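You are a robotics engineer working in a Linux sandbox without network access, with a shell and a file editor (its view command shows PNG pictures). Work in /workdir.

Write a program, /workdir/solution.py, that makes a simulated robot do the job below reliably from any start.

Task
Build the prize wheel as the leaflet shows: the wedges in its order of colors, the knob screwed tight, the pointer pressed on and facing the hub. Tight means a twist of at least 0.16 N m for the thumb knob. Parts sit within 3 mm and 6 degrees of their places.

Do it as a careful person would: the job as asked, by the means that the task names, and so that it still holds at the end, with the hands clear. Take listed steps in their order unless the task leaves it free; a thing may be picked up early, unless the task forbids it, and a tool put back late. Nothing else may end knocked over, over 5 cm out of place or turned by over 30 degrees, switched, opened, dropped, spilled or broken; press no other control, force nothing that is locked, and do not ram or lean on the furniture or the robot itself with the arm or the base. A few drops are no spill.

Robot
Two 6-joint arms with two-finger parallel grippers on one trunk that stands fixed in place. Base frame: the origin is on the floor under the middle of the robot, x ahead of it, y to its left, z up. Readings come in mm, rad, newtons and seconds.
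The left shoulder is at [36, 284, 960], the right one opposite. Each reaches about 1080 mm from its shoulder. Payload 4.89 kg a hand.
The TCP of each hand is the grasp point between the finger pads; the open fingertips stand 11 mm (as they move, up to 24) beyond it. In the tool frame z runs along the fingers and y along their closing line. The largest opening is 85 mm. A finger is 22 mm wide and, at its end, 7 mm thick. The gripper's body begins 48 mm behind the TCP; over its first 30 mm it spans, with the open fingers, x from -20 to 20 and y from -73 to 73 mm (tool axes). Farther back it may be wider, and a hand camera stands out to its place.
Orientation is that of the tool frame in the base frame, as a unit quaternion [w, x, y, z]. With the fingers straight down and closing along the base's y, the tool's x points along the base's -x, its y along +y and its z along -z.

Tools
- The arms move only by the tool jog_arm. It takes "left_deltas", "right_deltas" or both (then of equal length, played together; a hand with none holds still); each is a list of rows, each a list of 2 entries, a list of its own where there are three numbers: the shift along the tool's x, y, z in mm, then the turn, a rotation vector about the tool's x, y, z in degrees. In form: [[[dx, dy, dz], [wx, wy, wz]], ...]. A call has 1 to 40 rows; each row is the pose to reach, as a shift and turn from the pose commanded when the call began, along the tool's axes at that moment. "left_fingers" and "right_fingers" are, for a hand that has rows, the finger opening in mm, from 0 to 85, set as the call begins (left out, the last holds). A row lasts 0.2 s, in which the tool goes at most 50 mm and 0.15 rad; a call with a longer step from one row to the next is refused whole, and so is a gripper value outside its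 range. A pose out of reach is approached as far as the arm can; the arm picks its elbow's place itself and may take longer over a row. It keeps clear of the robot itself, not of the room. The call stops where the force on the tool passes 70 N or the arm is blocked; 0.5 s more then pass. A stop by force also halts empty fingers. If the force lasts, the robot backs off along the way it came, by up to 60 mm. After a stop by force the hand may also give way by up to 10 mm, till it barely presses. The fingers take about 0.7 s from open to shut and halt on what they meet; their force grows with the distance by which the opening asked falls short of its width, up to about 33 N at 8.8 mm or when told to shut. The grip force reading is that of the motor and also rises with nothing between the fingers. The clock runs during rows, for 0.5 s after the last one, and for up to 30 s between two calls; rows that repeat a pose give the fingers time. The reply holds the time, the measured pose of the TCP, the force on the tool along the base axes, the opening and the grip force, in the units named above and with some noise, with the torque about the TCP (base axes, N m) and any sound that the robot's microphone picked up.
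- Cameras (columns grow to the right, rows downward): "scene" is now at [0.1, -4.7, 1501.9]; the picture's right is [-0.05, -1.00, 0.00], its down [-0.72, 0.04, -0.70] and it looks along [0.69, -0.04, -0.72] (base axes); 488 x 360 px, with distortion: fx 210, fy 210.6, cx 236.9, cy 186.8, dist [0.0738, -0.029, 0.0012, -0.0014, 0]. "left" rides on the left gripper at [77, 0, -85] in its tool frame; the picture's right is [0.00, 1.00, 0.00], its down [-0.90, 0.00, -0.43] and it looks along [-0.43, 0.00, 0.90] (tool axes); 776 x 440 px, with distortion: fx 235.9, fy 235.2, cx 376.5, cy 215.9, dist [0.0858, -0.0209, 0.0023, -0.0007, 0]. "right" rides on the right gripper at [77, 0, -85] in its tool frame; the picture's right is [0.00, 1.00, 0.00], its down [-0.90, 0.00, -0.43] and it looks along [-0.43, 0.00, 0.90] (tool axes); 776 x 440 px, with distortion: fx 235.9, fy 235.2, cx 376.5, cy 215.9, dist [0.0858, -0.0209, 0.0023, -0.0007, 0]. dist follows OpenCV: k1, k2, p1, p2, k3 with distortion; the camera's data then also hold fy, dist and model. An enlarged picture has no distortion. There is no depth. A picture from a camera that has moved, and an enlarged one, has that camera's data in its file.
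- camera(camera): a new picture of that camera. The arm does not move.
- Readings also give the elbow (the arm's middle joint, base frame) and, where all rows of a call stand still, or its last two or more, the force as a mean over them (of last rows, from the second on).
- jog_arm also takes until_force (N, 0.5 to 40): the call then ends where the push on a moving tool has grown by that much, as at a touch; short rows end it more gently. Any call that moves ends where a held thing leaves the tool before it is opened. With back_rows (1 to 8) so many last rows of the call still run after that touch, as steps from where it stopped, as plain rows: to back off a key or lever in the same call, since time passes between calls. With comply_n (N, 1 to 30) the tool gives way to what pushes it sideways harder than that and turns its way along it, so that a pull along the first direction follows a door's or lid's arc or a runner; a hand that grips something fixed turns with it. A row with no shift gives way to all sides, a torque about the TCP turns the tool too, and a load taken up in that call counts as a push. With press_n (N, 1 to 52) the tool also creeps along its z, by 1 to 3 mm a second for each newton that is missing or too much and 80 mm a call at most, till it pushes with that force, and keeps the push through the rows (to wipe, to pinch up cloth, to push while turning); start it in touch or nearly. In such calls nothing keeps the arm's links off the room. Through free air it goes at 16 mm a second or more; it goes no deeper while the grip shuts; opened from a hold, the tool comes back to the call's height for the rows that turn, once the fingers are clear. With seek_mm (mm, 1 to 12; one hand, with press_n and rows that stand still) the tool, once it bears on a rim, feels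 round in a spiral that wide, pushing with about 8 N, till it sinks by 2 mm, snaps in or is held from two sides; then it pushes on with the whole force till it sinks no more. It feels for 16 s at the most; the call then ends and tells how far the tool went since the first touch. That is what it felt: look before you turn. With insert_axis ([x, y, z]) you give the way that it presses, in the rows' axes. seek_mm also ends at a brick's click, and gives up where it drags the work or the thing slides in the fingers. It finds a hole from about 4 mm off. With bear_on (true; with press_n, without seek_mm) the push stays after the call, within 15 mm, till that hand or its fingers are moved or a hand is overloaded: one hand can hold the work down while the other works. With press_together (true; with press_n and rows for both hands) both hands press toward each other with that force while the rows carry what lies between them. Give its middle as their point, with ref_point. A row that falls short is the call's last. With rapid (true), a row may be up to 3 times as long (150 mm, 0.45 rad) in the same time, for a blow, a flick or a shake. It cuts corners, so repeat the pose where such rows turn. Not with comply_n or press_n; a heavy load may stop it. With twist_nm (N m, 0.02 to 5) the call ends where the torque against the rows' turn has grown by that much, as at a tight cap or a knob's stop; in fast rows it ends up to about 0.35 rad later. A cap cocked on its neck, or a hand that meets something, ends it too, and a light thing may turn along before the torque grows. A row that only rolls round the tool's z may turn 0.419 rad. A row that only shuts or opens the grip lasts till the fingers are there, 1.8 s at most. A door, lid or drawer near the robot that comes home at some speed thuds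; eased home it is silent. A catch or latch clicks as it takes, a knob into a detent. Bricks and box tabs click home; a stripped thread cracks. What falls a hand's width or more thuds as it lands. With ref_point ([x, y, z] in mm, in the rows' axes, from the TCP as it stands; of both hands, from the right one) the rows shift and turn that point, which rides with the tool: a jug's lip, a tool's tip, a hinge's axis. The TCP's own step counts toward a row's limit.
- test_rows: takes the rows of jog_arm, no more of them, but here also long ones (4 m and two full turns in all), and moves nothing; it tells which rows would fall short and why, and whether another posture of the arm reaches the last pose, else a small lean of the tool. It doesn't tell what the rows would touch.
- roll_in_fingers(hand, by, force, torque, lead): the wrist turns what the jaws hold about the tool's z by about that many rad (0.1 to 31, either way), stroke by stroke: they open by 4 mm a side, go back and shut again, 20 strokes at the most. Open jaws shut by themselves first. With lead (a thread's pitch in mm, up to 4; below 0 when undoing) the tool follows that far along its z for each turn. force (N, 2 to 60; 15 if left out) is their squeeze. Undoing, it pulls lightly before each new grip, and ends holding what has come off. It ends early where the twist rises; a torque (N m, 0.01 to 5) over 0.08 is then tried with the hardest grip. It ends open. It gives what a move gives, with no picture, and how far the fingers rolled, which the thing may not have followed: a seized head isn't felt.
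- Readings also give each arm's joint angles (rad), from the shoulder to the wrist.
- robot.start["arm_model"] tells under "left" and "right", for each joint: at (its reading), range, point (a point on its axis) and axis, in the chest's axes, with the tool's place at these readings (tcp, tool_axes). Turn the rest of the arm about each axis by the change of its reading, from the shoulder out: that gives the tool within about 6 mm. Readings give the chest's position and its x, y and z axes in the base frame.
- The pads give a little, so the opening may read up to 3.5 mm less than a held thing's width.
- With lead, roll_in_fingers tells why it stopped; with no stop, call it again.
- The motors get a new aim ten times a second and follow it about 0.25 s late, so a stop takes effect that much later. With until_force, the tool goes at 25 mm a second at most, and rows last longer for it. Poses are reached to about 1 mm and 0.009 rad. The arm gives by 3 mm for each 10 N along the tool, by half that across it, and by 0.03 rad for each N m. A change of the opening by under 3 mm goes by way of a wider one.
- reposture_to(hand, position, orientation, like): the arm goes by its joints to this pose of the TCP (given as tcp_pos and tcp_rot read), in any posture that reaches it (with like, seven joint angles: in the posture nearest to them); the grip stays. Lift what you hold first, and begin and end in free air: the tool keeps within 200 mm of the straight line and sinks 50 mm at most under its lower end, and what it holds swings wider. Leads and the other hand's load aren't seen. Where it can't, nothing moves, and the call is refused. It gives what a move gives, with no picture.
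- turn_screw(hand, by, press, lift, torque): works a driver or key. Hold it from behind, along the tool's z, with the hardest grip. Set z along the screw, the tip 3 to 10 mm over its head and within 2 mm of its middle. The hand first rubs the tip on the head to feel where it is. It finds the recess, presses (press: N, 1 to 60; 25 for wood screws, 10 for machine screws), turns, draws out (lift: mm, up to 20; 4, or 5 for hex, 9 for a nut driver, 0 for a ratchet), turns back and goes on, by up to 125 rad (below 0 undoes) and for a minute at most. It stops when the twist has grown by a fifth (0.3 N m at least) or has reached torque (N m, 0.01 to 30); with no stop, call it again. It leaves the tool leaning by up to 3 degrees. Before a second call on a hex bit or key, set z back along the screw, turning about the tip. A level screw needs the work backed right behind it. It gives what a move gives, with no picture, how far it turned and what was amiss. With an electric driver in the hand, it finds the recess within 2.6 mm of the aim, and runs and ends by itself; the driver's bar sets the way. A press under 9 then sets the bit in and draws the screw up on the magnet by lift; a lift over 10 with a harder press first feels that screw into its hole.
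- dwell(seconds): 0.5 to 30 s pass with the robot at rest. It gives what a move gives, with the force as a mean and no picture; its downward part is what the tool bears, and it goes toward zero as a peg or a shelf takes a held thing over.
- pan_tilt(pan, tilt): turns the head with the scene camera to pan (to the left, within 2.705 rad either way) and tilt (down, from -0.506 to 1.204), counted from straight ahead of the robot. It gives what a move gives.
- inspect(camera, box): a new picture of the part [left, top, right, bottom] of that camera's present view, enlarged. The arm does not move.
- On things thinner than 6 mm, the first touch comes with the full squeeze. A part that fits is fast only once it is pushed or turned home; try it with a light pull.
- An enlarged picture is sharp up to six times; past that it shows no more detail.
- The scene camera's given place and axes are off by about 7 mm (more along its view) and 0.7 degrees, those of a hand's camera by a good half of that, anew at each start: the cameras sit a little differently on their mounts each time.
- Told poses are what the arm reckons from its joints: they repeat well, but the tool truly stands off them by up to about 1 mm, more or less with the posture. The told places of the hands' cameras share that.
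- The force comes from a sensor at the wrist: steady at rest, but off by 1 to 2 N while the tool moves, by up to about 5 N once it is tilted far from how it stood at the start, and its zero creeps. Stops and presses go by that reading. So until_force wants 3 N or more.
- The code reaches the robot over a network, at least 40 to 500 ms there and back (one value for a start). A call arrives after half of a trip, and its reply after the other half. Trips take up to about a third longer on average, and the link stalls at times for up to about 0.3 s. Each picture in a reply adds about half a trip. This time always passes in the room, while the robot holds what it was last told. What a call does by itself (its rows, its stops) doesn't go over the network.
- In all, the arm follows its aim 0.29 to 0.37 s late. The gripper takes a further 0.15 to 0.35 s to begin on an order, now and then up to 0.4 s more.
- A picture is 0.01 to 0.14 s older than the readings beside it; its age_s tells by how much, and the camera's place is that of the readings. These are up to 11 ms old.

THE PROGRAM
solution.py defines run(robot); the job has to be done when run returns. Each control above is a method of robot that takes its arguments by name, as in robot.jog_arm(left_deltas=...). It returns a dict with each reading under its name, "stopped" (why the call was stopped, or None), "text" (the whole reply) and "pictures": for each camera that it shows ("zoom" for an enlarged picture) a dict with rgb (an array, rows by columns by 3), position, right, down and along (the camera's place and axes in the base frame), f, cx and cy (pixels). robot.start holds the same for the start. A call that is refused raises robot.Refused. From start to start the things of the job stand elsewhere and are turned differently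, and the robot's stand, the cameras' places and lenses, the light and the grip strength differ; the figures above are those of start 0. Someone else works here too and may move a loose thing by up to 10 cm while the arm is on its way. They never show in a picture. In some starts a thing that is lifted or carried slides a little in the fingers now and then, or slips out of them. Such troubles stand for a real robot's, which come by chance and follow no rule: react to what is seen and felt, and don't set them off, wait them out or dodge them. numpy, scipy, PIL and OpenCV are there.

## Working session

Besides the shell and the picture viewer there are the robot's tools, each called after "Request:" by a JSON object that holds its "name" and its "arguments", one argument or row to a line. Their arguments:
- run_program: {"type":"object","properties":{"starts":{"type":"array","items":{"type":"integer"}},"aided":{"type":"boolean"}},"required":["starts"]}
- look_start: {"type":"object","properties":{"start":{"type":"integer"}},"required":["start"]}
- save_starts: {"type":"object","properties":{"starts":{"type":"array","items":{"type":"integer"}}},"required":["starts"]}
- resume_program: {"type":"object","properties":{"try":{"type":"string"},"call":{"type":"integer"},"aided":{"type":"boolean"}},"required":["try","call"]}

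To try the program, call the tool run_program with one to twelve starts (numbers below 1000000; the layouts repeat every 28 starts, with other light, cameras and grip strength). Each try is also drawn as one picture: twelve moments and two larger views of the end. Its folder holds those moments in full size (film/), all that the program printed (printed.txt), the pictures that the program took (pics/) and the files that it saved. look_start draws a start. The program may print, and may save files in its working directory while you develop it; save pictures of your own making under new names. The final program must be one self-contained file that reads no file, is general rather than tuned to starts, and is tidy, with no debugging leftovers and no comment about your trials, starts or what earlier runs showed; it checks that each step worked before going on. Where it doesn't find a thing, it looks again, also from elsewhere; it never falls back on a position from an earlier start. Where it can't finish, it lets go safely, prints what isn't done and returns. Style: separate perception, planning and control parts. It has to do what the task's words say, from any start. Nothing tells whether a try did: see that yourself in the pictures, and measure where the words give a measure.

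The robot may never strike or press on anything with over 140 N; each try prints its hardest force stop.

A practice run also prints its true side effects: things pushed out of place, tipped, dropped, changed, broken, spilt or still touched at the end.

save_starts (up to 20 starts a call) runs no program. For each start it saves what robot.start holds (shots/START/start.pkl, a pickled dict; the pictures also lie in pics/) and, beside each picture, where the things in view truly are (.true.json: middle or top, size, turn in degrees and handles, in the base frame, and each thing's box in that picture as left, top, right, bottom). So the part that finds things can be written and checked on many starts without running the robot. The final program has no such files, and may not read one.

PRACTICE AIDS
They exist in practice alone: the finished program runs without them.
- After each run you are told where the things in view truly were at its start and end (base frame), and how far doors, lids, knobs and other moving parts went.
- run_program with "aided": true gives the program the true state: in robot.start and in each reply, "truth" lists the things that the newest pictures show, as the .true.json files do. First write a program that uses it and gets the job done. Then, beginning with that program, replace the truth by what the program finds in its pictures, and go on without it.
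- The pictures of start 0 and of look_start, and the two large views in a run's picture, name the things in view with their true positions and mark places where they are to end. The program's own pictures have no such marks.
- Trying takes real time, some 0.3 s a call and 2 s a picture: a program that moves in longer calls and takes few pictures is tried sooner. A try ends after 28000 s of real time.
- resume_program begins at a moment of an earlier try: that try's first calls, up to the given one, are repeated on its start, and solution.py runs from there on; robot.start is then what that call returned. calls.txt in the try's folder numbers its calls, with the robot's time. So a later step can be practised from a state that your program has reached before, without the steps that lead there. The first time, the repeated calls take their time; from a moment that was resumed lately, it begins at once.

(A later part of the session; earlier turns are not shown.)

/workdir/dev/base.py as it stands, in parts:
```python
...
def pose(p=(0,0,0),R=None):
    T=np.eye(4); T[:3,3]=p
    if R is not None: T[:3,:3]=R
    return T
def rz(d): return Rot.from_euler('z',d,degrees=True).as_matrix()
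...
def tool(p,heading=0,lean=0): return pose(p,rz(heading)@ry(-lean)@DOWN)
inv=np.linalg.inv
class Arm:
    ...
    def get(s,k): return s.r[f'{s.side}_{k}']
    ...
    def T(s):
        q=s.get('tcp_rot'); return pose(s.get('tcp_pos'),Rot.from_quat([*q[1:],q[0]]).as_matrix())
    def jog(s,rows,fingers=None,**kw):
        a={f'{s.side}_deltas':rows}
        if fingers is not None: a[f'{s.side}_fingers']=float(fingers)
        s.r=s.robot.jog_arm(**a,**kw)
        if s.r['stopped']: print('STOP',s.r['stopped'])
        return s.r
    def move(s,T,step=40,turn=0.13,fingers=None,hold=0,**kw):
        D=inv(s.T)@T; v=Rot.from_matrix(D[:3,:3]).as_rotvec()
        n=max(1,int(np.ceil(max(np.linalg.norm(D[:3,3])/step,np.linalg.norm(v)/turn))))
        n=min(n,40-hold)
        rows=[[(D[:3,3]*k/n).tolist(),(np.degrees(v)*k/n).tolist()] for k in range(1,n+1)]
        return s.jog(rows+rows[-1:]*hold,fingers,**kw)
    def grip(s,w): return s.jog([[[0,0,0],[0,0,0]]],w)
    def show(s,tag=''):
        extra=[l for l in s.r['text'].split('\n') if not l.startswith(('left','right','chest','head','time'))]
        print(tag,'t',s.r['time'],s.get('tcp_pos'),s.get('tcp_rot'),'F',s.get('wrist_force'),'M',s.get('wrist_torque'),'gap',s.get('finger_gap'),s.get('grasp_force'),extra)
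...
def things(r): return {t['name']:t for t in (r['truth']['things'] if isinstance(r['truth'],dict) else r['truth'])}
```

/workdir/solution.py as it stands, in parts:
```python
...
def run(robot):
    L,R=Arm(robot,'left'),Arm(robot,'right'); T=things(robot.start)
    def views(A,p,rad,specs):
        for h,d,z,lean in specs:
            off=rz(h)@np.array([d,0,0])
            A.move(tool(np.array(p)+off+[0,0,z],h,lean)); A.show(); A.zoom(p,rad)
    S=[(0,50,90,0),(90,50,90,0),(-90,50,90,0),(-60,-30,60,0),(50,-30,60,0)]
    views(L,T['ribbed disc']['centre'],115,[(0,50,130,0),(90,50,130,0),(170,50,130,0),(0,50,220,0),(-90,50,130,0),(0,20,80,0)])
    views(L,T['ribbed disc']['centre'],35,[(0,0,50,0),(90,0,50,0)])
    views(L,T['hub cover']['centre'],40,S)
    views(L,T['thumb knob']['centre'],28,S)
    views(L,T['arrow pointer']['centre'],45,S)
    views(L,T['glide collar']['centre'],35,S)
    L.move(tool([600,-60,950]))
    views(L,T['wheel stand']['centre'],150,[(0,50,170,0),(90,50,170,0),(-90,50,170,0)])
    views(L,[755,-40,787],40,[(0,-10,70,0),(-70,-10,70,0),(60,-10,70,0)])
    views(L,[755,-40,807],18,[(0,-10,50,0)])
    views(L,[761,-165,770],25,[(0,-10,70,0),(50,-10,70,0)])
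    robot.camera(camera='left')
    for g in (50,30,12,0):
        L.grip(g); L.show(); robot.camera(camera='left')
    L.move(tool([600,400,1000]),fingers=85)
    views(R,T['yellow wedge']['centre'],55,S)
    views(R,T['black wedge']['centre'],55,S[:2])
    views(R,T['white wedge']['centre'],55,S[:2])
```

View /workdir/pics/a.png

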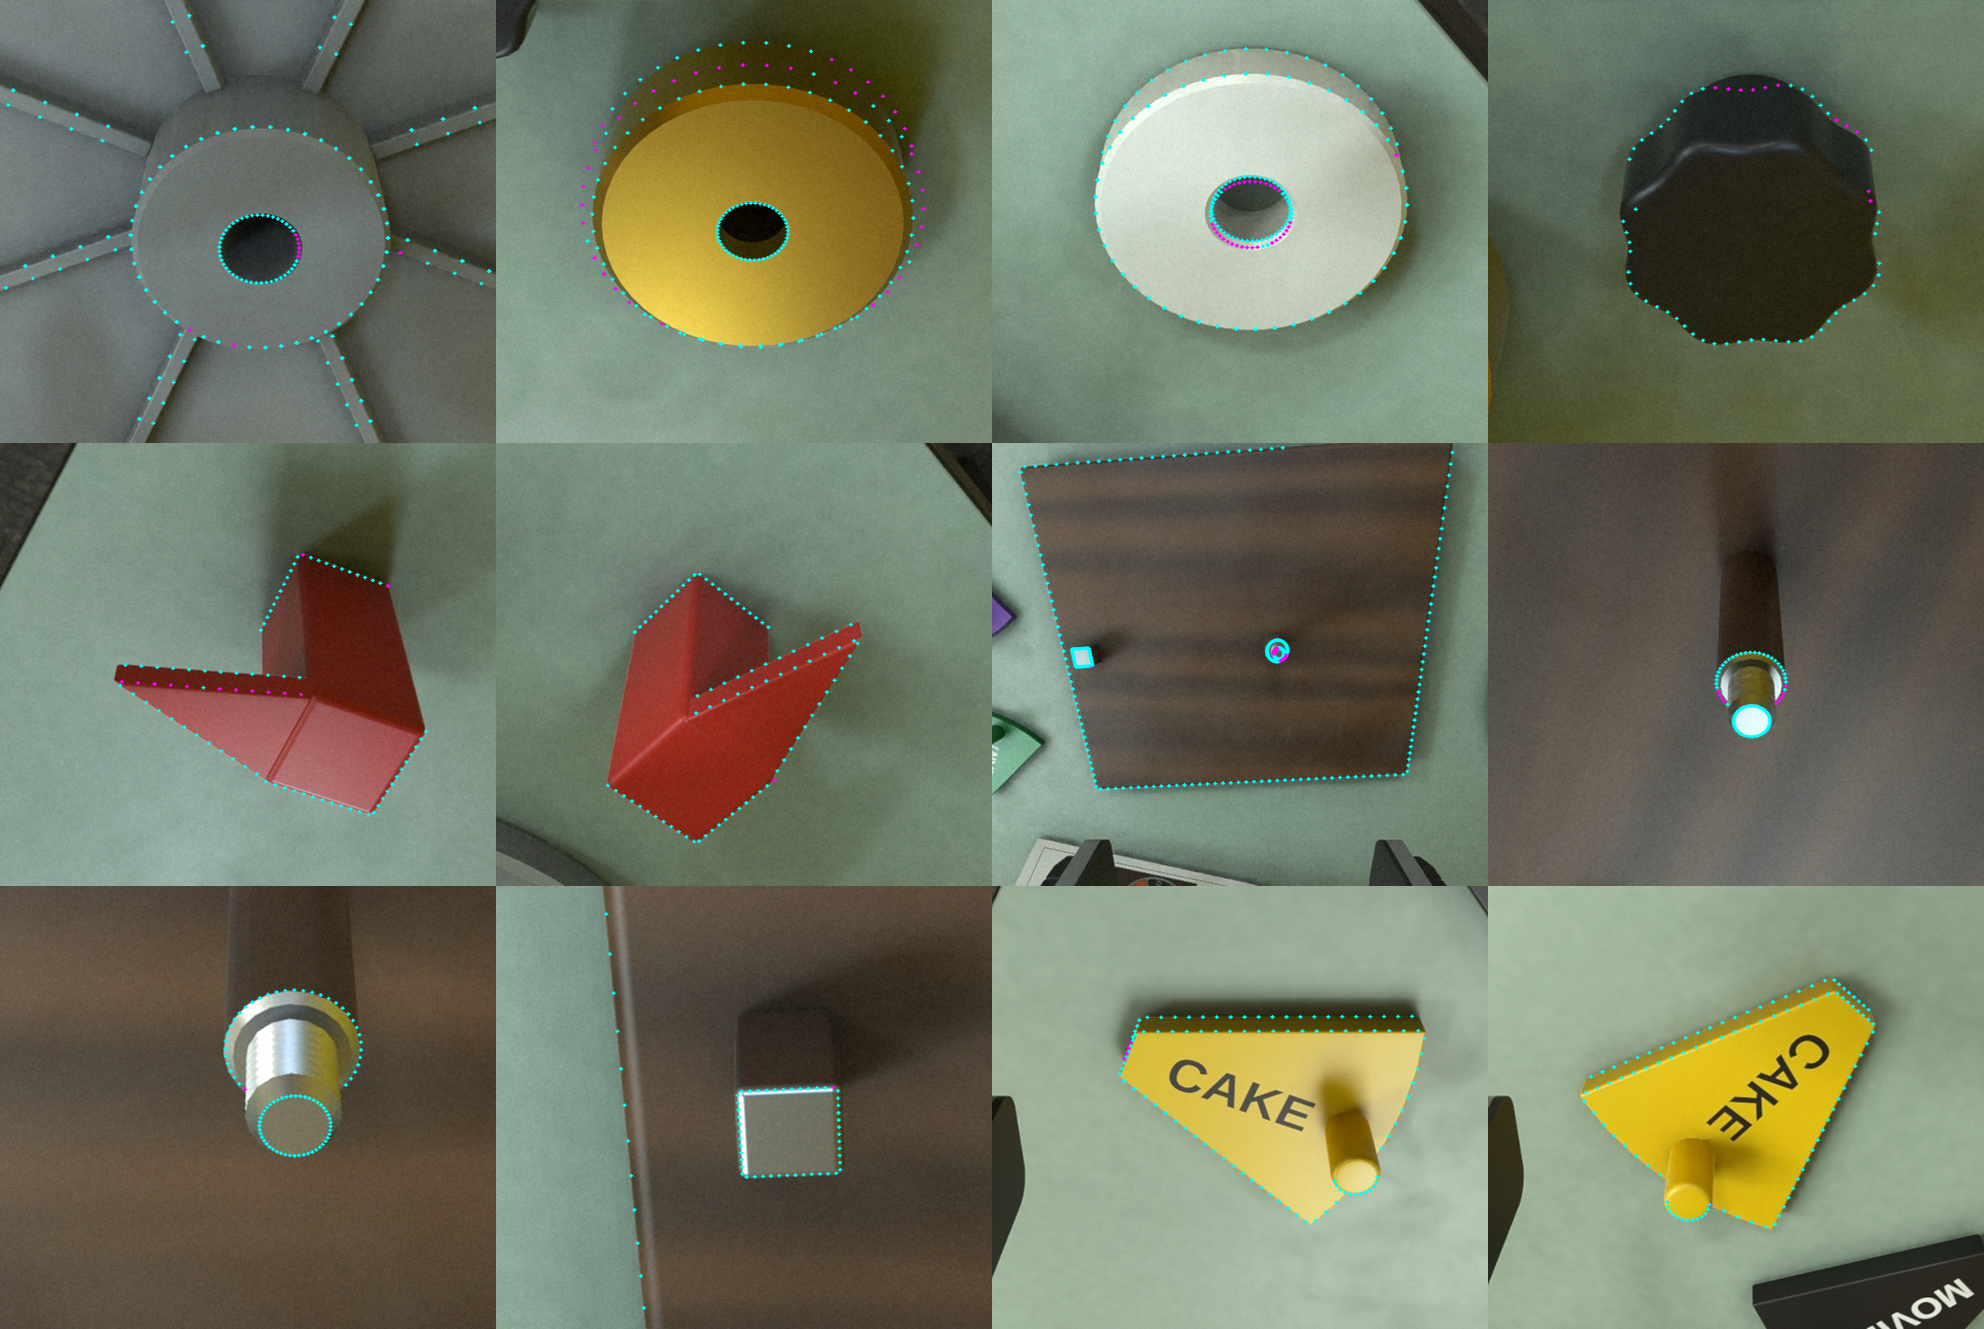

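```bash
cd /workdir; cat > dev/e2.py <<'E'
def tip(g): return 24.3-57.15*(1-np.sqrt(1-((g/2-5.4)/57.15)**2))
def run(robot):
    L,R=Arm(robot,'left'),Arm(robot,'right'); T=things(robot.start)
    def at(n,dx,dy): t=T[n]; return (np.array(t['centre'])+rz(t['yaw'])@[dx,dy,0])[:2]
    ax=at('wheel stand',-21.5,.5); post=at('wheel stand',102.7,.6)
    def go(A,xy,z,h=0,**k): A.move(tool([*xy,z],h),**k)
    def pick(A,xy,w,zt,h=0,lift=110):
        z=740+zt+tip(w)
        go(A,xy,z+lift,h,fingers=min(85,w+20)); go(A,xy,z+15,h); go(A,xy,z,h,until_force=6); A.show('down'); A.grip(0); A.show('shut'); go(A,xy,z+lift,h); A.show('up'); return z-740
    def put(A,xy,z,dz,w,h=0,above=60,lift=110,rel=True):
        go(A,xy,740+dz+lift,h); go(A,xy,z+dz+above,h); A.show('over'); go(A,xy,z+dz+above-2,h); A.show('over2')
        go(A,xy,z+dz-3,h,until_force=5,step=5); A.show('set want %.1f'%(z+dz))
        if A.get('tcp_pos')[2]>z+dz+3 and rel:
            A.jog([[[0,0,0],[0,0,0]]]*10,press_n=8,seek_mm=3); A.show('seek')
            go(A,A.get('tcp_pos')[:2],z+dz-3,h,until_force=5,step=5); A.show('set2')
        if rel:
            A.grip(w+12); A.show('open'); go(A,xy,740+dz+lift,h)
    go(L,[640,80],800,fingers=0); go(L,[640,80],755,until_force=4,step=2); L.show('touch0'); go(L,[640,80],775,fingers=50); go(L,[640,80],750,until_force=4,step=2); L.show('touch50'); go(L,[640,80],870)
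    dz=pick(L,at('glide collar',.32,-1.23),50,2); robot.camera(camera='left'); put(L,ax,760,dz,50)
    dz=pick(L,at('ribbed disc',-1.56,-.27),40,13); robot.camera(camera='left'); put(L,ax,770,dz,40); print(things(robot.camera(camera='left'))['ribbed disc'])
    go(L,[650,350],950)
    p=at('yellow wedge',23.8,0.1)
    dz=pick(R,p,11,10,8.2); robot.camera(camera='right')
    a=-46; put(R,at('wheel stand',-20,0)+(rz(a)@[83,0,0])[:2],776,dz,11,a,above=15); r=things(robot.camera(camera='right')); print(r['ribbed disc'],r['yellow wedge'])
    go(R,[650,-400],950)
    dz=pick(L,at('hub cover',.29,1.06),58,4); robot.camera(camera='left'); put(L,ax,785,dz,58,above=35); print(things(robot.camera(camera='left'))['hub cover'])
    dz=pick(L,at('thumb knob',-.67,-.73),32,11,7.5); robot.camera(camera='left'); put(L,ax,804,dz,32,7.5,above=20,rel=False)
    for k in range(4):
        L.r=robot.roll_in_fingers(hand='left',by=25,torque=0.22,lead=1.25); L.show('roll'); print(L.r['stopped'],things(robot.camera(camera='left'))['thumb knob'])
        if L.r['stopped']: break
    go(L,ax,900,fingers=60)
    dz=pick(L,at('arrow pointer',17.6,1.5),24,30,7.4); robot.camera(camera='left'); put(L,post,760,dz,24,-87,above=28,rel=False)
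    for f in (10,20,30):
        L.jog([[[0,0,0],[0,0,0]]]*8,press_n=f); L.show('press%d'%f)
    print(things(robot.camera(camera='left'))['arrow pointer'])
    L.jog([[[0,0,-1],[0,0,0]],[[0,0,-2],[0,0,0]]],until_force=4); L.show('pull')
    L.grip(45); go(L,post,900,-87); robot.camera(camera='left')
E
cat dev/base.py dev/e2.py > solution.py
```

```text
(no output)
```

Request:
{"name": "run_program", "arguments": {
  "starts": [0],
  "aided": true
}}

```text
start 0: the program ran to its end; ended at 187 s after 95 calls; force stops 0; side effects: none; picture: runs/007_start0/film.png
truly, at the start (base frame, mm): wheel stand middle [756.0, -58.0, 778.0], turned -87.0 degrees; glide collar middle [572.0, -61.0, 745.0], turned 168.0 degrees; ribbed disc middle [779.0, 229.0, 754.0], turned -91.0 degrees; red wedge middle [733.0, -395.0, 753.0], turned 3.0 degrees; white wedge middle [583.0, -232.0, 753.0], turned -179.0 degrees; blue wedge middle [854.0, -386.0, 753.0], turned 100.0 degrees; yellow wedge middle [612.0, -478.0, 753.0], turned 8.0 degrees; purple wedge middle [722.0, -260.0, 753.0], turned 19.0 degrees; green wedge middle [844.0, -263.0, 753.0], turned 153.0 degrees; black wedge middle [630.0, -386.0, 753.0], turned 1.0 degrees; orange wedge middle [840.0, -559.0, 753.0], turned 52.0 degrees; hub cover middle [711.0, 428.0, 749.0], turned 4.0 degrees; thumb knob middle [644.0, 448.0, 753.0], turned -105.0 degrees; arrow pointer middle [583.0, 182.0, 766.0], turned 7.0 degrees
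truly, at the end (base frame, mm): wheel stand middle [757.0, -63.0, 778.0], turned -85.0 degrees; ribbed disc middle [756.0, -43.0, 784.0], turned -89.0 degrees; red wedge middle [733.0, -395.0, 753.0], turned 3.0 degrees; white wedge middle [583.0, -232.0, 753.0], turned -179.0 degrees; blue wedge middle [854.0, -386.0, 753.0], turned 100.0 degrees; yellow wedge middle [802.0, -77.0, 792.0], turned -46.0 degrees; purple wedge middle [722.0, -260.0, 753.0], turned 19.0 degrees; green wedge middle [844.0, -263.0, 753.0], turned 153.0 degrees; black wedge middle [630.0, -386.0, 753.0], turned 1.0 degrees; orange wedge middle [840.0, -559.0, 753.0], turned 52.0 degrees; hub cover middle [756.0, -43.0, 795.0], turned 6.0 degrees; thumb knob middle [756.0, -43.0, 823.0], turned -177.0 degrees; arrow pointer middle [725.0, -153.0, 780.0], turned -112.0 degrees; leaflet middle [1071.0, -66.0, 873.0], turned -105.0 degrees
e tool changed by as much as was asked; the commanded pose now lies on the row's line, as far along as the tool got
set want 838.3 t 136.3 [755.6, -37.1, 849.7] [-0.001, -0.066, 0.998, 0.0] F [0.4, 0.2, 0.7] M [-0.05, 0.03, 0.02] gap 31.5 33.0 ["stopped in row 4 (left hand): the force on the tool changed by as much as was asked; the commanded pose now lies on the row's line, as far along as the tool got"]
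roll t 156.5 [755.1, -38.6, 859.3] [0.001, -0.065, 0.998, 0.001] F [-0.1, 0.1, 0.3] M [-0.06, -0.04, 0.01] gap 0.0 26.2 ['fingers rolled: 3.142', 'strokes: 2', 'stopped: the grip shut on nothing']
the grip shut on nothing {'name': 'thumb knob', 'centre': [756.0, -43.0, 823.0], 'size': [32.0, 32.0, 26.0], 'yaw': -177.0, 'tilt': 0, 'foot_top_z': [810.0, 836.0]}
down t 164.1 [600.0, 185.6, 793.4] [-0.001, -0.064, 0.998, -0.001] F [-0.2, 0.4, 0.2] M [-0.07, -0.02, 0.02] gap 44.1 0.1 []
shut t 165.8 [600.5, 185.5, 794.2] [-0.001, -0.064, 0.998, 0.0] F [0.1, 0.3, 0.2] M [-0.03, 0.0, 0.01] gap 24.1 33.0 []
up t 167.3 [599.8, 185.8, 903.2] [-0.001, -0.064, 0.998, 0.0] F [-0.1, 0.2, -0.5] M [-0.03, -0.02, 0.01] gap 24.1 33.0 []
over t 172.3 [762.7, -159.8, 843.1] [0.002, 0.688, 0.726, -0.002] F [-0.3, -0.4, -0.6] M [0.05, -0.05, 0.01] gap 24.1 32.6 []
over2 t 173.4 [761.7, -160.8, 839.5] [-0.001, 0.688, 0.726, 0.002] F [0.3, 0.3, -0.3] M [-0.05, 0.05, 0.03] gap 24.1 32.7 []
STOP stopped in row 4 (left hand): the force on the tool changed by as much as was asked; the commanded pose now lies on the row's line, as far along as the tool got
set want 813.9 t 174.8 [761.5, -161.0, 834.8] [-0.001, 0.688, 0.726, 0.002] F [-0.2, 0.0, 0.5] M [0.0, -0.01, 0.02] gap 24.1 32.5 ["stopped in row 4 (left hand): the force on the tool changed by as much as was asked; the commanded pose now lies on the row's line, as far along as the tool got"]
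press10 t 177.3 [761.5, -161.0, 834.7] [0.001, 0.688, 0.726, 0.002] F [-1.1, 1.2, 9.0] M [-0.06, -0.02, 0.01] gap 24.1 32.8 []
press20 t 179.8 [761.6, -161.2, 834.6] [0.002, 0.688, 0.726, 0.002] F [-3.7, 2.8, 20.7] M [-0.02, -0.02, 0.02] gap 24.1 32.9 []
press30 t 182.2 [761.9, -161.2, 834.5] [0.006, 0.688, 0.726, 0.003] F [-3.4, 1.6, 27.8] M [-0.12, -0.11, 0.0] gap 24.1 32.9 []
{'name': 'arrow pointer', 'centre': [761.0, -145.0, 806.0], 'size': [58.0, 24.0, 52.0], 'yaw': -87.0, 'tilt': 1, 'foot_top_z': [779.0, 832.0]}
pull t 183.8 [762.0, -161.3, 834.5] [0.006, 0.688, 0.726, 0.003] F [-2.5, 1.1, 25.9] M [-0.09, -0.09, 0.01] gap 24.1 33.0 []
```

```bash
cd /workdir; cat $(ls -d runs/* | tail -1)/printed.txt | cut -c1-420
```

```text
STOP stopped in row 21 (left hand): the force on the tool changed by as much as was asked; the commanded pose now lies on the row's line, as far along as the tool got
touch0 t 6.9 [639.7, 79.7, 763.7] [-0.003, -0.001, 1.0, 0.001] F [0.1, 0.3, 0.7] M [-0.07, -0.02, 0.01] gap 0.0 26.2 ["stopped in row 21 (left hand): the force on the tool changed by as much as was asked; the commanded pose now lies on the row's line, as far along as the tool got"]
STOP stopped in row 3 (left hand): the force on the tool changed by as much as was asked; the commanded pose now lies on the row's line, as far along as the tool got
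touch50 t 10.0 [640.4, 80.8, 774.4] [0.001, 0.002, 1.0, -0.003] F [-0.7, 1.9, 1.2] M [-0.02, -0.06, 0.01] gap 50.4 0.0 ["stopped in row 3 (left hand): the force on the tool changed by as much as was asked; the commanded pose now lies on the row's line, as far along as the tool got"]
down t 16.1 [572.3, -60.0, 762.8] [-0.002, 0.003, 1.0, 0.0] F [-0.3, 0.2, 0.0] M [-0.04, -0.06, 0.03] gap 70.0 0.1 []
shut t 18.4 [572.3, -60.0, 762.7] [-0.002, 0.003, 1.0, 0.0] F [-0.3, 0.3, -0.1] M [-0.04, -0.03, 0.02] gap 48.3 32.6 []
up t 19.9 [571.7, -59.6, 872.8] [-0.002, -0.002, 1.0, 0.0] F [-0.3, 0.0, -0.4] M [0.0, -0.03, -0.02] gap 48.3 32.4 []
over t 23.2 [755.7, -36.3, 842.5] [0.002, 0.003, 1.0, 0.0] F [-0.3, 0.0, -0.4] M [-0.01, -0.04, 0.01] gap 48.3 32.5 []
over2 t 24.2 [755.8, -36.4, 841.2] [-0.003, -0.002, 1.0, 0.0] F [-0.3, -0.1, -0.2] M [0.01, -0.04, 0.01] gap 48.3 32.8 []
STOP stopped in row 3 (left hand): the force on the tool changed by as much as was asked; the commanded pose now lies on the row's line, as far along as the tool got
set want 782.8 t 25.6 [755.9, -36.7, 838.0] [-0.003, -0.002, 1.0, 0.0] F [-0.3, 0.5, 1.1] M [-0.06, -0.02, 0.01] gap 48.3 32.7 ["stopped in row 3 (left hand): the force on the tool changed by as much as was asked; the commanded pose now lies on the row's line, as far along as the tool got"]
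STOP stopped in row 10 (left hand): it sank and bears again, or is held from two sides; the commanded pose is now the measured one
seek t 32.2 [755.5, -40.1, 827.0] [0.0, -0.002, 1.0, -0.002] F [-0.4, 0.5, 1.1] M [-0.08, -0.03, 0.01] gap 48.3 32.9 ['the left tool went since the first touch: [-0.4, -3.6, -11.0]', 'stopped in row 10 (left hand): it sank and bears again, or is held from two sides; the commanded pose is now the measured one']
STOP stopped in row 3 (left hand): the force on the tool changed by as much as was asked; the commanded pose now lies on the row's line, as far along as the tool got
set2 t 33.4 [755.5, -40.1, 827.0] [0.0, -0.002, 1.0, -0.002] F [-0.2, 0.4, 0.5] M [-0.05, -0.06, 0.02] gap 48.3 32.3 ["stopped in row 3 (left hand): the force on the tool changed by as much as was asked; the commanded pose now lies on the row's line, as far along as the tool got"]
open t 34.9 [755.4, -40.1, 827.0] [0.0, -0.002, 1.0, -0.002] F [-0.4, 0.4, 0.1] M [-0.06, -0.05, 0.01] gap 62.3 0.1 []
down t 41.4 [778.4, 230.1, 775.4] [0.0, -0.003, 1.0, -0.001] F [0.0, 0.1, 0.2] M [-0.02, 0.0, 0.01] gap 60.5 0.1 []
shut t 43.7 [778.3, 230.5, 775.4] [0.0, -0.002, 1.0, -0.001] F [-0.4, 0.2, 0.4] M [-0.09, -0.01, -0.01] gap 39.9 32.2 []
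up t 45.2 [778.8, 230.8, 885.1] [-0.003, 0.002, 1.0, -0.001] F [0.0, 0.1, -2.7] M [-0.01, 0.02, -0.02] gap 39.9 32.9 []
over t 49.1 [755.6, -36.6, 865.5] [0.001, 0.002, 1.0, 0.0] F [-0.8, 0.4, -2.4] M [-0.07, -0.11, 0.02] gap 39.9 32.7 []
over2 t 50.2 [755.5, -36.6, 863.8] [0.001, -0.003, 1.0, 0.0] F [-0.1, 0.2, -2.3] M [-0.04, -0.01, 0.02] gap 39.9 33.3 []
STOP stopped in row 5 (left hand): the force on the tool changed by as much as was asked; the commanded pose now lies on the row's line, as far along as the tool got
set want 805.4 t 52.0 [755.9, -36.5, 850.7] [0.001, -0.003, 1.0, 0.0] F [-0.4, 0.5, -1.5] M [-0.07, -0.06, 0.01] gap 39.9 32.5 ["stopped in row 5 (left hand): the force on the tool changed by as much as was asked; the commanded pose now lies on the row's line, as far along as the tool got"]
STOP stopped in row 10 (left hand): it sank and bears again, or is held from two sides; the commanded pose is now the measured one
seek t 58.7 [755.0, -40.0, 839.7] [0.002, 0.001, 1.0, -0.002] F [0.4, 0.1, -1.6] M [-0.03, 0.07, 0.0] gap 39.9 32.3 ['the left tool went since the first touch: [-0.9, -3.2, -11.0]', 'stopped in row 10 (left hand): it sank and bears again, or is held from two sides; the commanded pose is now the measured one']
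STOP stopped in row 2 (left hand): the force on the tool changed by as much as was asked; the commanded pose now lies on the row's line, as far along as the tool got
set2 t 59.8 [755.0, -40.0, 839.7] [0.002, 0.001, 1.0, -0.002] F [0.2, 0.4, -1.6] M [-0.06, 0.03, 0.01] gap 39.9 32.6 ["stopped in row 2 (left hand): the force on the tool changed by as much as was asked; the commanded pose now lies on the row's line, as far along as the tool got"]
open t 61.3 [755.0, -40.0, 839.7] [0.002, 0.001, 1.0, -0.002] F [0.0, 0.3, -0.2] M [-0.05, -0.01, 0.01] gap 52.5 0.0 []
{'name': 'ribbed disc', 'centre': [756.0, -43.0, 784.0], 'size': [200.0, 200.0, 28.0], 'yaw': -90.0, 'tilt': 0, 'foot_top_z': [770.0, 798.0]}
down t 71.2 [634.8, -475.1, 773.8] [0.001, -0.072, 0.997, -0.001] F [-0.4, 0.5, 1.1] M [-0.07, -0.07, 0.0] gap 30.8 0.0 []
shut t 72.6 [634.8, -475.1, 773.8] [0.001, -0.071, 0.997, -0.001] F [-0.7, 0.3, 1.1] M [-0.03, -0.1, -0.01] gap 11.9 33.3 []
up t 74.1 [636.5, -474.9, 884.2] [-0.003, -0.071, 0.997, 0.004] F [-0.2, -0.7, -0.6] M [0.1, -0.03, -0.02] gap 11.9 32.7 []
over t 78.8 [812.6, -98.1, 824.1] [0.001, 0.391, 0.92, 0.002] F [-0.3, 0.0, 0.3] M [0.0, -0.05, 0.0] gap 11.9 32.6 []
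over2 t 79.8 [812.4, -98.0, 823.5] [0.001, 0.39, 0.921, 0.002] F [-0.2, 0.1, 0.9] M [-0.02, -0.03, 0.0] gap 11.9 32.2 []
STOP stopped in row 4 (right hand): the force on the tool changed by as much as was asked; the commanded pose now lies on the row's line, as far along as the tool got
set want 810.3 t 81.7 [813.4, -97.7, 812.0] [-0.002, 0.39, 0.921, 0.0] F [-0.8, -0.1, 1.3] M [0.03, -0.17, 0.0] gap 11.9 32.7 ["stopped in row 4 (right hand): the force on the tool changed by as much as was asked; the commanded pose now lies on the row's line, as far along as the tool got"]
open t 83.9 [813.4, -97.7, 812.3] [-0.002, 0.39, 0.921, 0.001] F [-0.8, 0.3, 1.2] M [-0.04, -0.15, -0.01] gap 23.4 0.2 []
{'name': 'ribbed disc', 'centre': [755.0, -43.0, 784.0], 'size': [200.0, 200.0, 28.0], 'yaw': -89.0, 'tilt': 0, 'foot_top_z': [770.0, 798.0]} {'name': 'yellow wedge', 'centre': [800.0, -78.0, 792.0], 'size': [72.0, 69.0, 26.0], 'yaw': -46.0, 'tilt': 4, 'foot_top_z': [776.0, 808.0]}
down t 92.8 [711.1, 429.3, 763.8] [0.001, -0.003, 1.0, 0.002] F [-0.1, 0.8, 0.4] M [-0.12, -0.01, 0.01] gap 78.4 0.0 []
shut t 95.1 [711.2, 429.0, 763.9] [0.001, -0.001, 1.0, 0.0] F [-0.1, 0.5, 0.1] M [-0.06, -0.02, 0.0] gap 57.7 33.1 []
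up t 96.6 [711.5, 429.2, 873.0] [0.001, -0.001, 1.0, 0.0] F [-0.3, 0.1, -0.9] M [-0.02, -0.03, -0.02] gap 57.7 32.4 []
over t 101.2 [756.3, -36.0, 843.8] [-0.003, 0.002, 1.0, -0.001] F [0.4, 0.4, -0.8] M [-0.05, 0.05, 0.01] gap 57.7 32.1 []
over2 t 102.2 [754.7, -36.8, 840.4] [0.002, -0.003, 1.0, -0.001] F [-0.1, 0.5, -0.4] M [-0.07, 0.01, 0.01] gap 57.7 33.1 []
STOP stopped in row 6 (left hand): the force on the tool changed by as much as was asked; the commanded pose now lies on the row's line, as far along as the tool got
set want 808.2 t 104.1 [755.1, -36.6, 825.7] [0.002, -0.003, 1.0, -0.001] F [-0.3, 0.7, 0.8] M [-0.09, -0.06, 0.0] gap 57.7 32.8 ["stopped in row 6 (left hand): the force on the tool changed by as much as was asked; the commanded pose now lies on the row's line, as far along as the tool got"]
STOP stopped in row 10 (left hand): it sank and bears again, or is held from two sides; the commanded pose is now the measured one
seek t 114.9 [754.1, -42.2, 814.8] [0.005, 0.002, 1.0, -0.005] F [-0.1, 0.7, 2.0] M [-0.07, 0.0, 0.01] gap 57.7 33.0 ['the left tool went since the first touch: [-0.8, -5.8, -11.2]', 'stopped in row 10 (left hand): it sank and bears again, or is held from two sides; the commanded pose is now the measured one']
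STOP stopped in row 2 (left hand): the force on the tool changed by as much as was asked; the commanded pose now lies on the row's line, as far along as the tool got
set2 t 116.1 [754.0, -42.2, 814.8] [0.007, 0.002, 1.0, -0.005] F [-0.2, 0.1, 0.3] M [-0.04, -0.05, 0.01] gap 57.7 32.8 ["stopped in row 2 (left hand): the force on the tool changed by as much as was asked; the commanded pose now lies on the row's line, as far along as the tool got"]
open t 117.8 [754.1, -42.2, 814.8] [0.003, 0.002, 1.0, -0.005] F [0.2, 0.4, -0.3] M [-0.07, 0.03, 0.01] gap 70.0 0.1 []
{'name': 'hub cover', 'centre': [755.0, -43.0, 800.0], 'size': [58.0, 58.0, 18.0], 'yaw': 4.0, 'tilt': 8, 'foot_top_z': [786.0, 813.0]}
down t 125.8 [643.5, 448.3, 774.4] [0.002, -0.066, 0.998, 0.001] F [-0.1, 0.4, 0.1] M [-0.07, -0.01, 0.03] gap 52.1 0.1 []
shut t 127.5 [643.4, 448.3, 774.3] [0.002, -0.066, 0.998, 0.001] F [-0.2, 0.1, 0.4] M [-0.02, -0.02, 0.01] gap 31.5 33.4 []
up t 128.9 [643.8, 449.7, 884.4] [-0.002, -0.066, 0.998, -0.003] F [-0.1, 0.4, -0.1] M [-0.07, -0.01, -0.02] gap 31.5 33.2 []
over t 133.8 [755.3, -36.0, 858.6] [-0.001, -0.063, 0.998, 0.0] F [-0.3, 0.5, -0.2] M [-0.08, -0.03, 0.02] gap 31.5 32.3 []
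over2 t 134.8 [756.3, -36.0, 856.2] [-0.001, -0.066, 0.998, 0.0] F [-0.1, 0.0, 0.1] M [-0.01, -0.01, 0.02] gap 31.5 32.2 []
STOP stopped in row 4 (left hand): the force on the tool changed by as much as was asked; the commanded pose now lies on the row's line, as far along as the tool got
set want 838.3 t 136.3 [755.6, -37.1, 849.7] [-0.001, -0.066, 0.998, 0.0] F [0.4, 0.2, 0.7] M [-0.05, 0.03, 0.02] gap 31.5 33.0 ["stopped in row 4 (left hand): the force on the tool changed by as much as was asked; the commanded pose now lies on the row's line, as far along as the tool got"]
roll t 156.5 [755.1, -38.6, 859.3] [0.001, -0.065, 0.998, 0.001] F [-0.1, 0.1, 0.3] M [-0.06, -0.04, 0.01] gap 0.0 26.2 ['fingers rolled: 3.142', 'strokes: 2', 'stopped: the grip shut on nothing']
the grip shut on nothing {'name': 'thumb knob', 'centre': [756.0, -43.0, 823.0], 'size': [32.0, 32.0, 26.0], 'yaw': -177.0, 'tilt': 0, 'foot_top_z': [810.0, 836.0]}
down t 164.1 [600.0, 185.6, 793.4] [-0.001, -0.064, 0.998, -0.001] F [-0.2, 0.4, 0.2] M [-0.07, -0.02, 0.02] gap 44.1 0.1 []
shut t 165.8 [600.5, 185.5, 794.2] [-0.001, -0.064, 0.998, 0.0] F [0.1, 0.3, 0.2] M [-0.03, 0.0, 0.01] gap 24.1 33.0 []
up t 167.3 [599.8, 185.8, 903.2] [-0.001, -0.064, 0.998, 0.0] F [-0.1, 0.2, -0.5] M [-0.03, -0.02, 0.01] gap 24.1 33.0 []
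over t 172.3 [762.7, -159.8, 843.1] [0.002, 0.688, 0.726, -0.002] F [-0.3, -0.4, -0.6] M [0.05, -0.05, 0.01] gap 24.1 32.6 []
over2 t 173.4 [761.7, -160.8, 839.5] [-0.001, 0.688, 0.726, 0.002] F [0.3, 0.3, -0.3] M [-0.05, 0.05, 0.03] gap 24.1 32.7 []
STOP stopped in row 4 (left hand): the force on the tool changed by as much as was asked; the commanded pose now lies on the row's line, as far along as the tool got
set want 813.9 t 174.8 [761.5, -161.0, 834.8] [-0.001, 0.688, 0.726, 0.002] F [-0.2, 0.0, 0.5] M [0.0, -0.01, 0.02] gap 24.1 32.5 ["stopped in row 4 (left hand): the force on the tool changed by as much as was asked; the commanded pose now lies on the row's line, as far along as the tool got"]
press10 t 177.3 [761.5, -161.0, 834.7] [0.001, 0.688, 0.726, 0.002] F [-1.1, 1.2, 9.0] M [-0.06, -0.02, 0.01] gap 24.1 32.8 []
press20 t 179.8 [761.6, -161.2, 834.6] [0.002, 0.688, 0.726, 0.002] F [-3.7, 2.8, 20.7] M [-0.02, -0.02, 0.02] gap 24.1 32.9 []
press30 t 182.2 [761.9, -161.2, 834.5] [0.006, 0.688, 0.726, 0.003] F [-3.4, 1.6, 27.8] M [-0.12, -0.11, 0.0] gap 24.1 32.9 []
{'name': 'arrow pointer', 'centre': [761.0, -145.0, 806.0], 'size': [58.0, 24.0, 52.0], 'yaw': -87.0, 'tilt': 1, 'foot_top_z': [779.0, 832.0]}
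pull t 183.8 [762.0, -161.3, 834.5] [0.006, 0.688, 0.726, 0.003] F [-2.5, 1.1, 25.9] M [-0.09, -0.09, 0.01] gap 24.1 33.0 []
```

```bash
cd /workdir; sed -i "s/^        if s.r\['stopped'\]: print.*$//; s/extra=\[l for/extra=[l[:70] for/" dev/base.py
sed -e 's/^def run(robot)/def assemble(robot)/' -e '/touch0/d' -e "s/ go(A,xy,z+dz+above-2,h); A.show('over2')//" -e "s/A.show('down'); //; s/; A.show('up')//" -e "s/robot.camera(camera='left'); put/put/" dev/e2.py > dev/e2b.py
cat > dev/e3.py <<'E'
def stats(robot):
    L=Arm(robot,'left'); C=L.T
    def mv(d,w=(0,0,0),n=1,hold=0,**k):
        nonlocal C
        rows=[[(np.array(d)*i/n).tolist(),(np.array(w)*i/n).tolist()] for i in range(1,n+1)]
        t=L.r['time']; L.jog(rows+rows[-1:]*hold,**k); C=C@pose(d,Rot.from_rotvec(w,degrees=True).as_matrix())
        E=inv(C)@L.T; print(d,w,n,hold,k,'dt %.1f'%(L.r['time']-t),'err',E[:3,3].round(1),Rot.from_matrix(E[:3,:3]).as_rotvec(degrees=True).round(1))
    for d in (40,-40,40,-40,10,-10,10,10,3,-3,3,3,1,-1,1,1,.3,.3,-.3,-.3,0,0): mv((d,0,0))
    for d in (40,-40): mv((d,0,0),hold=4)
    for d in (20,-20,20,-20): mv((0,0,d),n=10)
    for d in (20,-20,20,-20): mv((0,0,d),until_force=8)
    for d in (.3,.3,-.3,-.3): mv((0,0,0),(d,0,0))
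    for d in (90,-90): mv((0,0,0),(0,0,d),n=4)
    for d in (1,-1): mv((0,200*d,0),(0,0,0),n=2,rapid=True)
    for d in (1,-1): mv((0,0,20*d),(0,0,90*d),n=4,rapid=True)
    for x in (900,940,960,970,980,990):
        D=inv(L.T)@tool([x,420,900]); print(x,robot.test_rows(left_deltas=[[D[:3,3].tolist(),[0,0,0]]]))
def survey(robot):
    L,R=Arm(robot,'left'),Arm(robot,'right'); T=things(robot.start)
    L.move(tool([450,450,1150])); R.move(tool([450,-450,1150]))
    P=robot.start['pictures']['scene']
    def zoom(pts):
        q=(np.array(pts)-P['position'])@np.column_stack([P['right'],P['down'],P['along']]); u=q[:,:2]/q[:,2:]; u=u*(1+.06*(u**2).sum(1,keepdims=True))*P['f']+[P['cx'],P['cy']]
        robot.inspect(camera='scene',box=[*u.min(0).astype(int).tolist(),*u.max(0).astype(int).tolist()])
    for y in (440,0,-440): zoom([[x,y+d,740] for x in (500,1170) for d in (-270,270)])
    c=np.array(T['wheel stand']['centre'])
    zoom([[c[0]+dx,c[1]+d,z] for dx,z in ((150,740),(400,1040)) for d in (-280,280)])
    print(T.get('leaflet'))
def run(robot):
    t=time.time(); c=things(robot.start)['wheel stand']['centre']
    (assemble if abs(robot.start['left_tcp_pos'][0]-642.2)<.3 else stats if c[0]==756 else survey)(robot)
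    print('wall',t%10000,time.time()%10000)
E
cat dev/base.py dev/e2b.py dev/e3.py > solution.py
```

```text
(no output)
```

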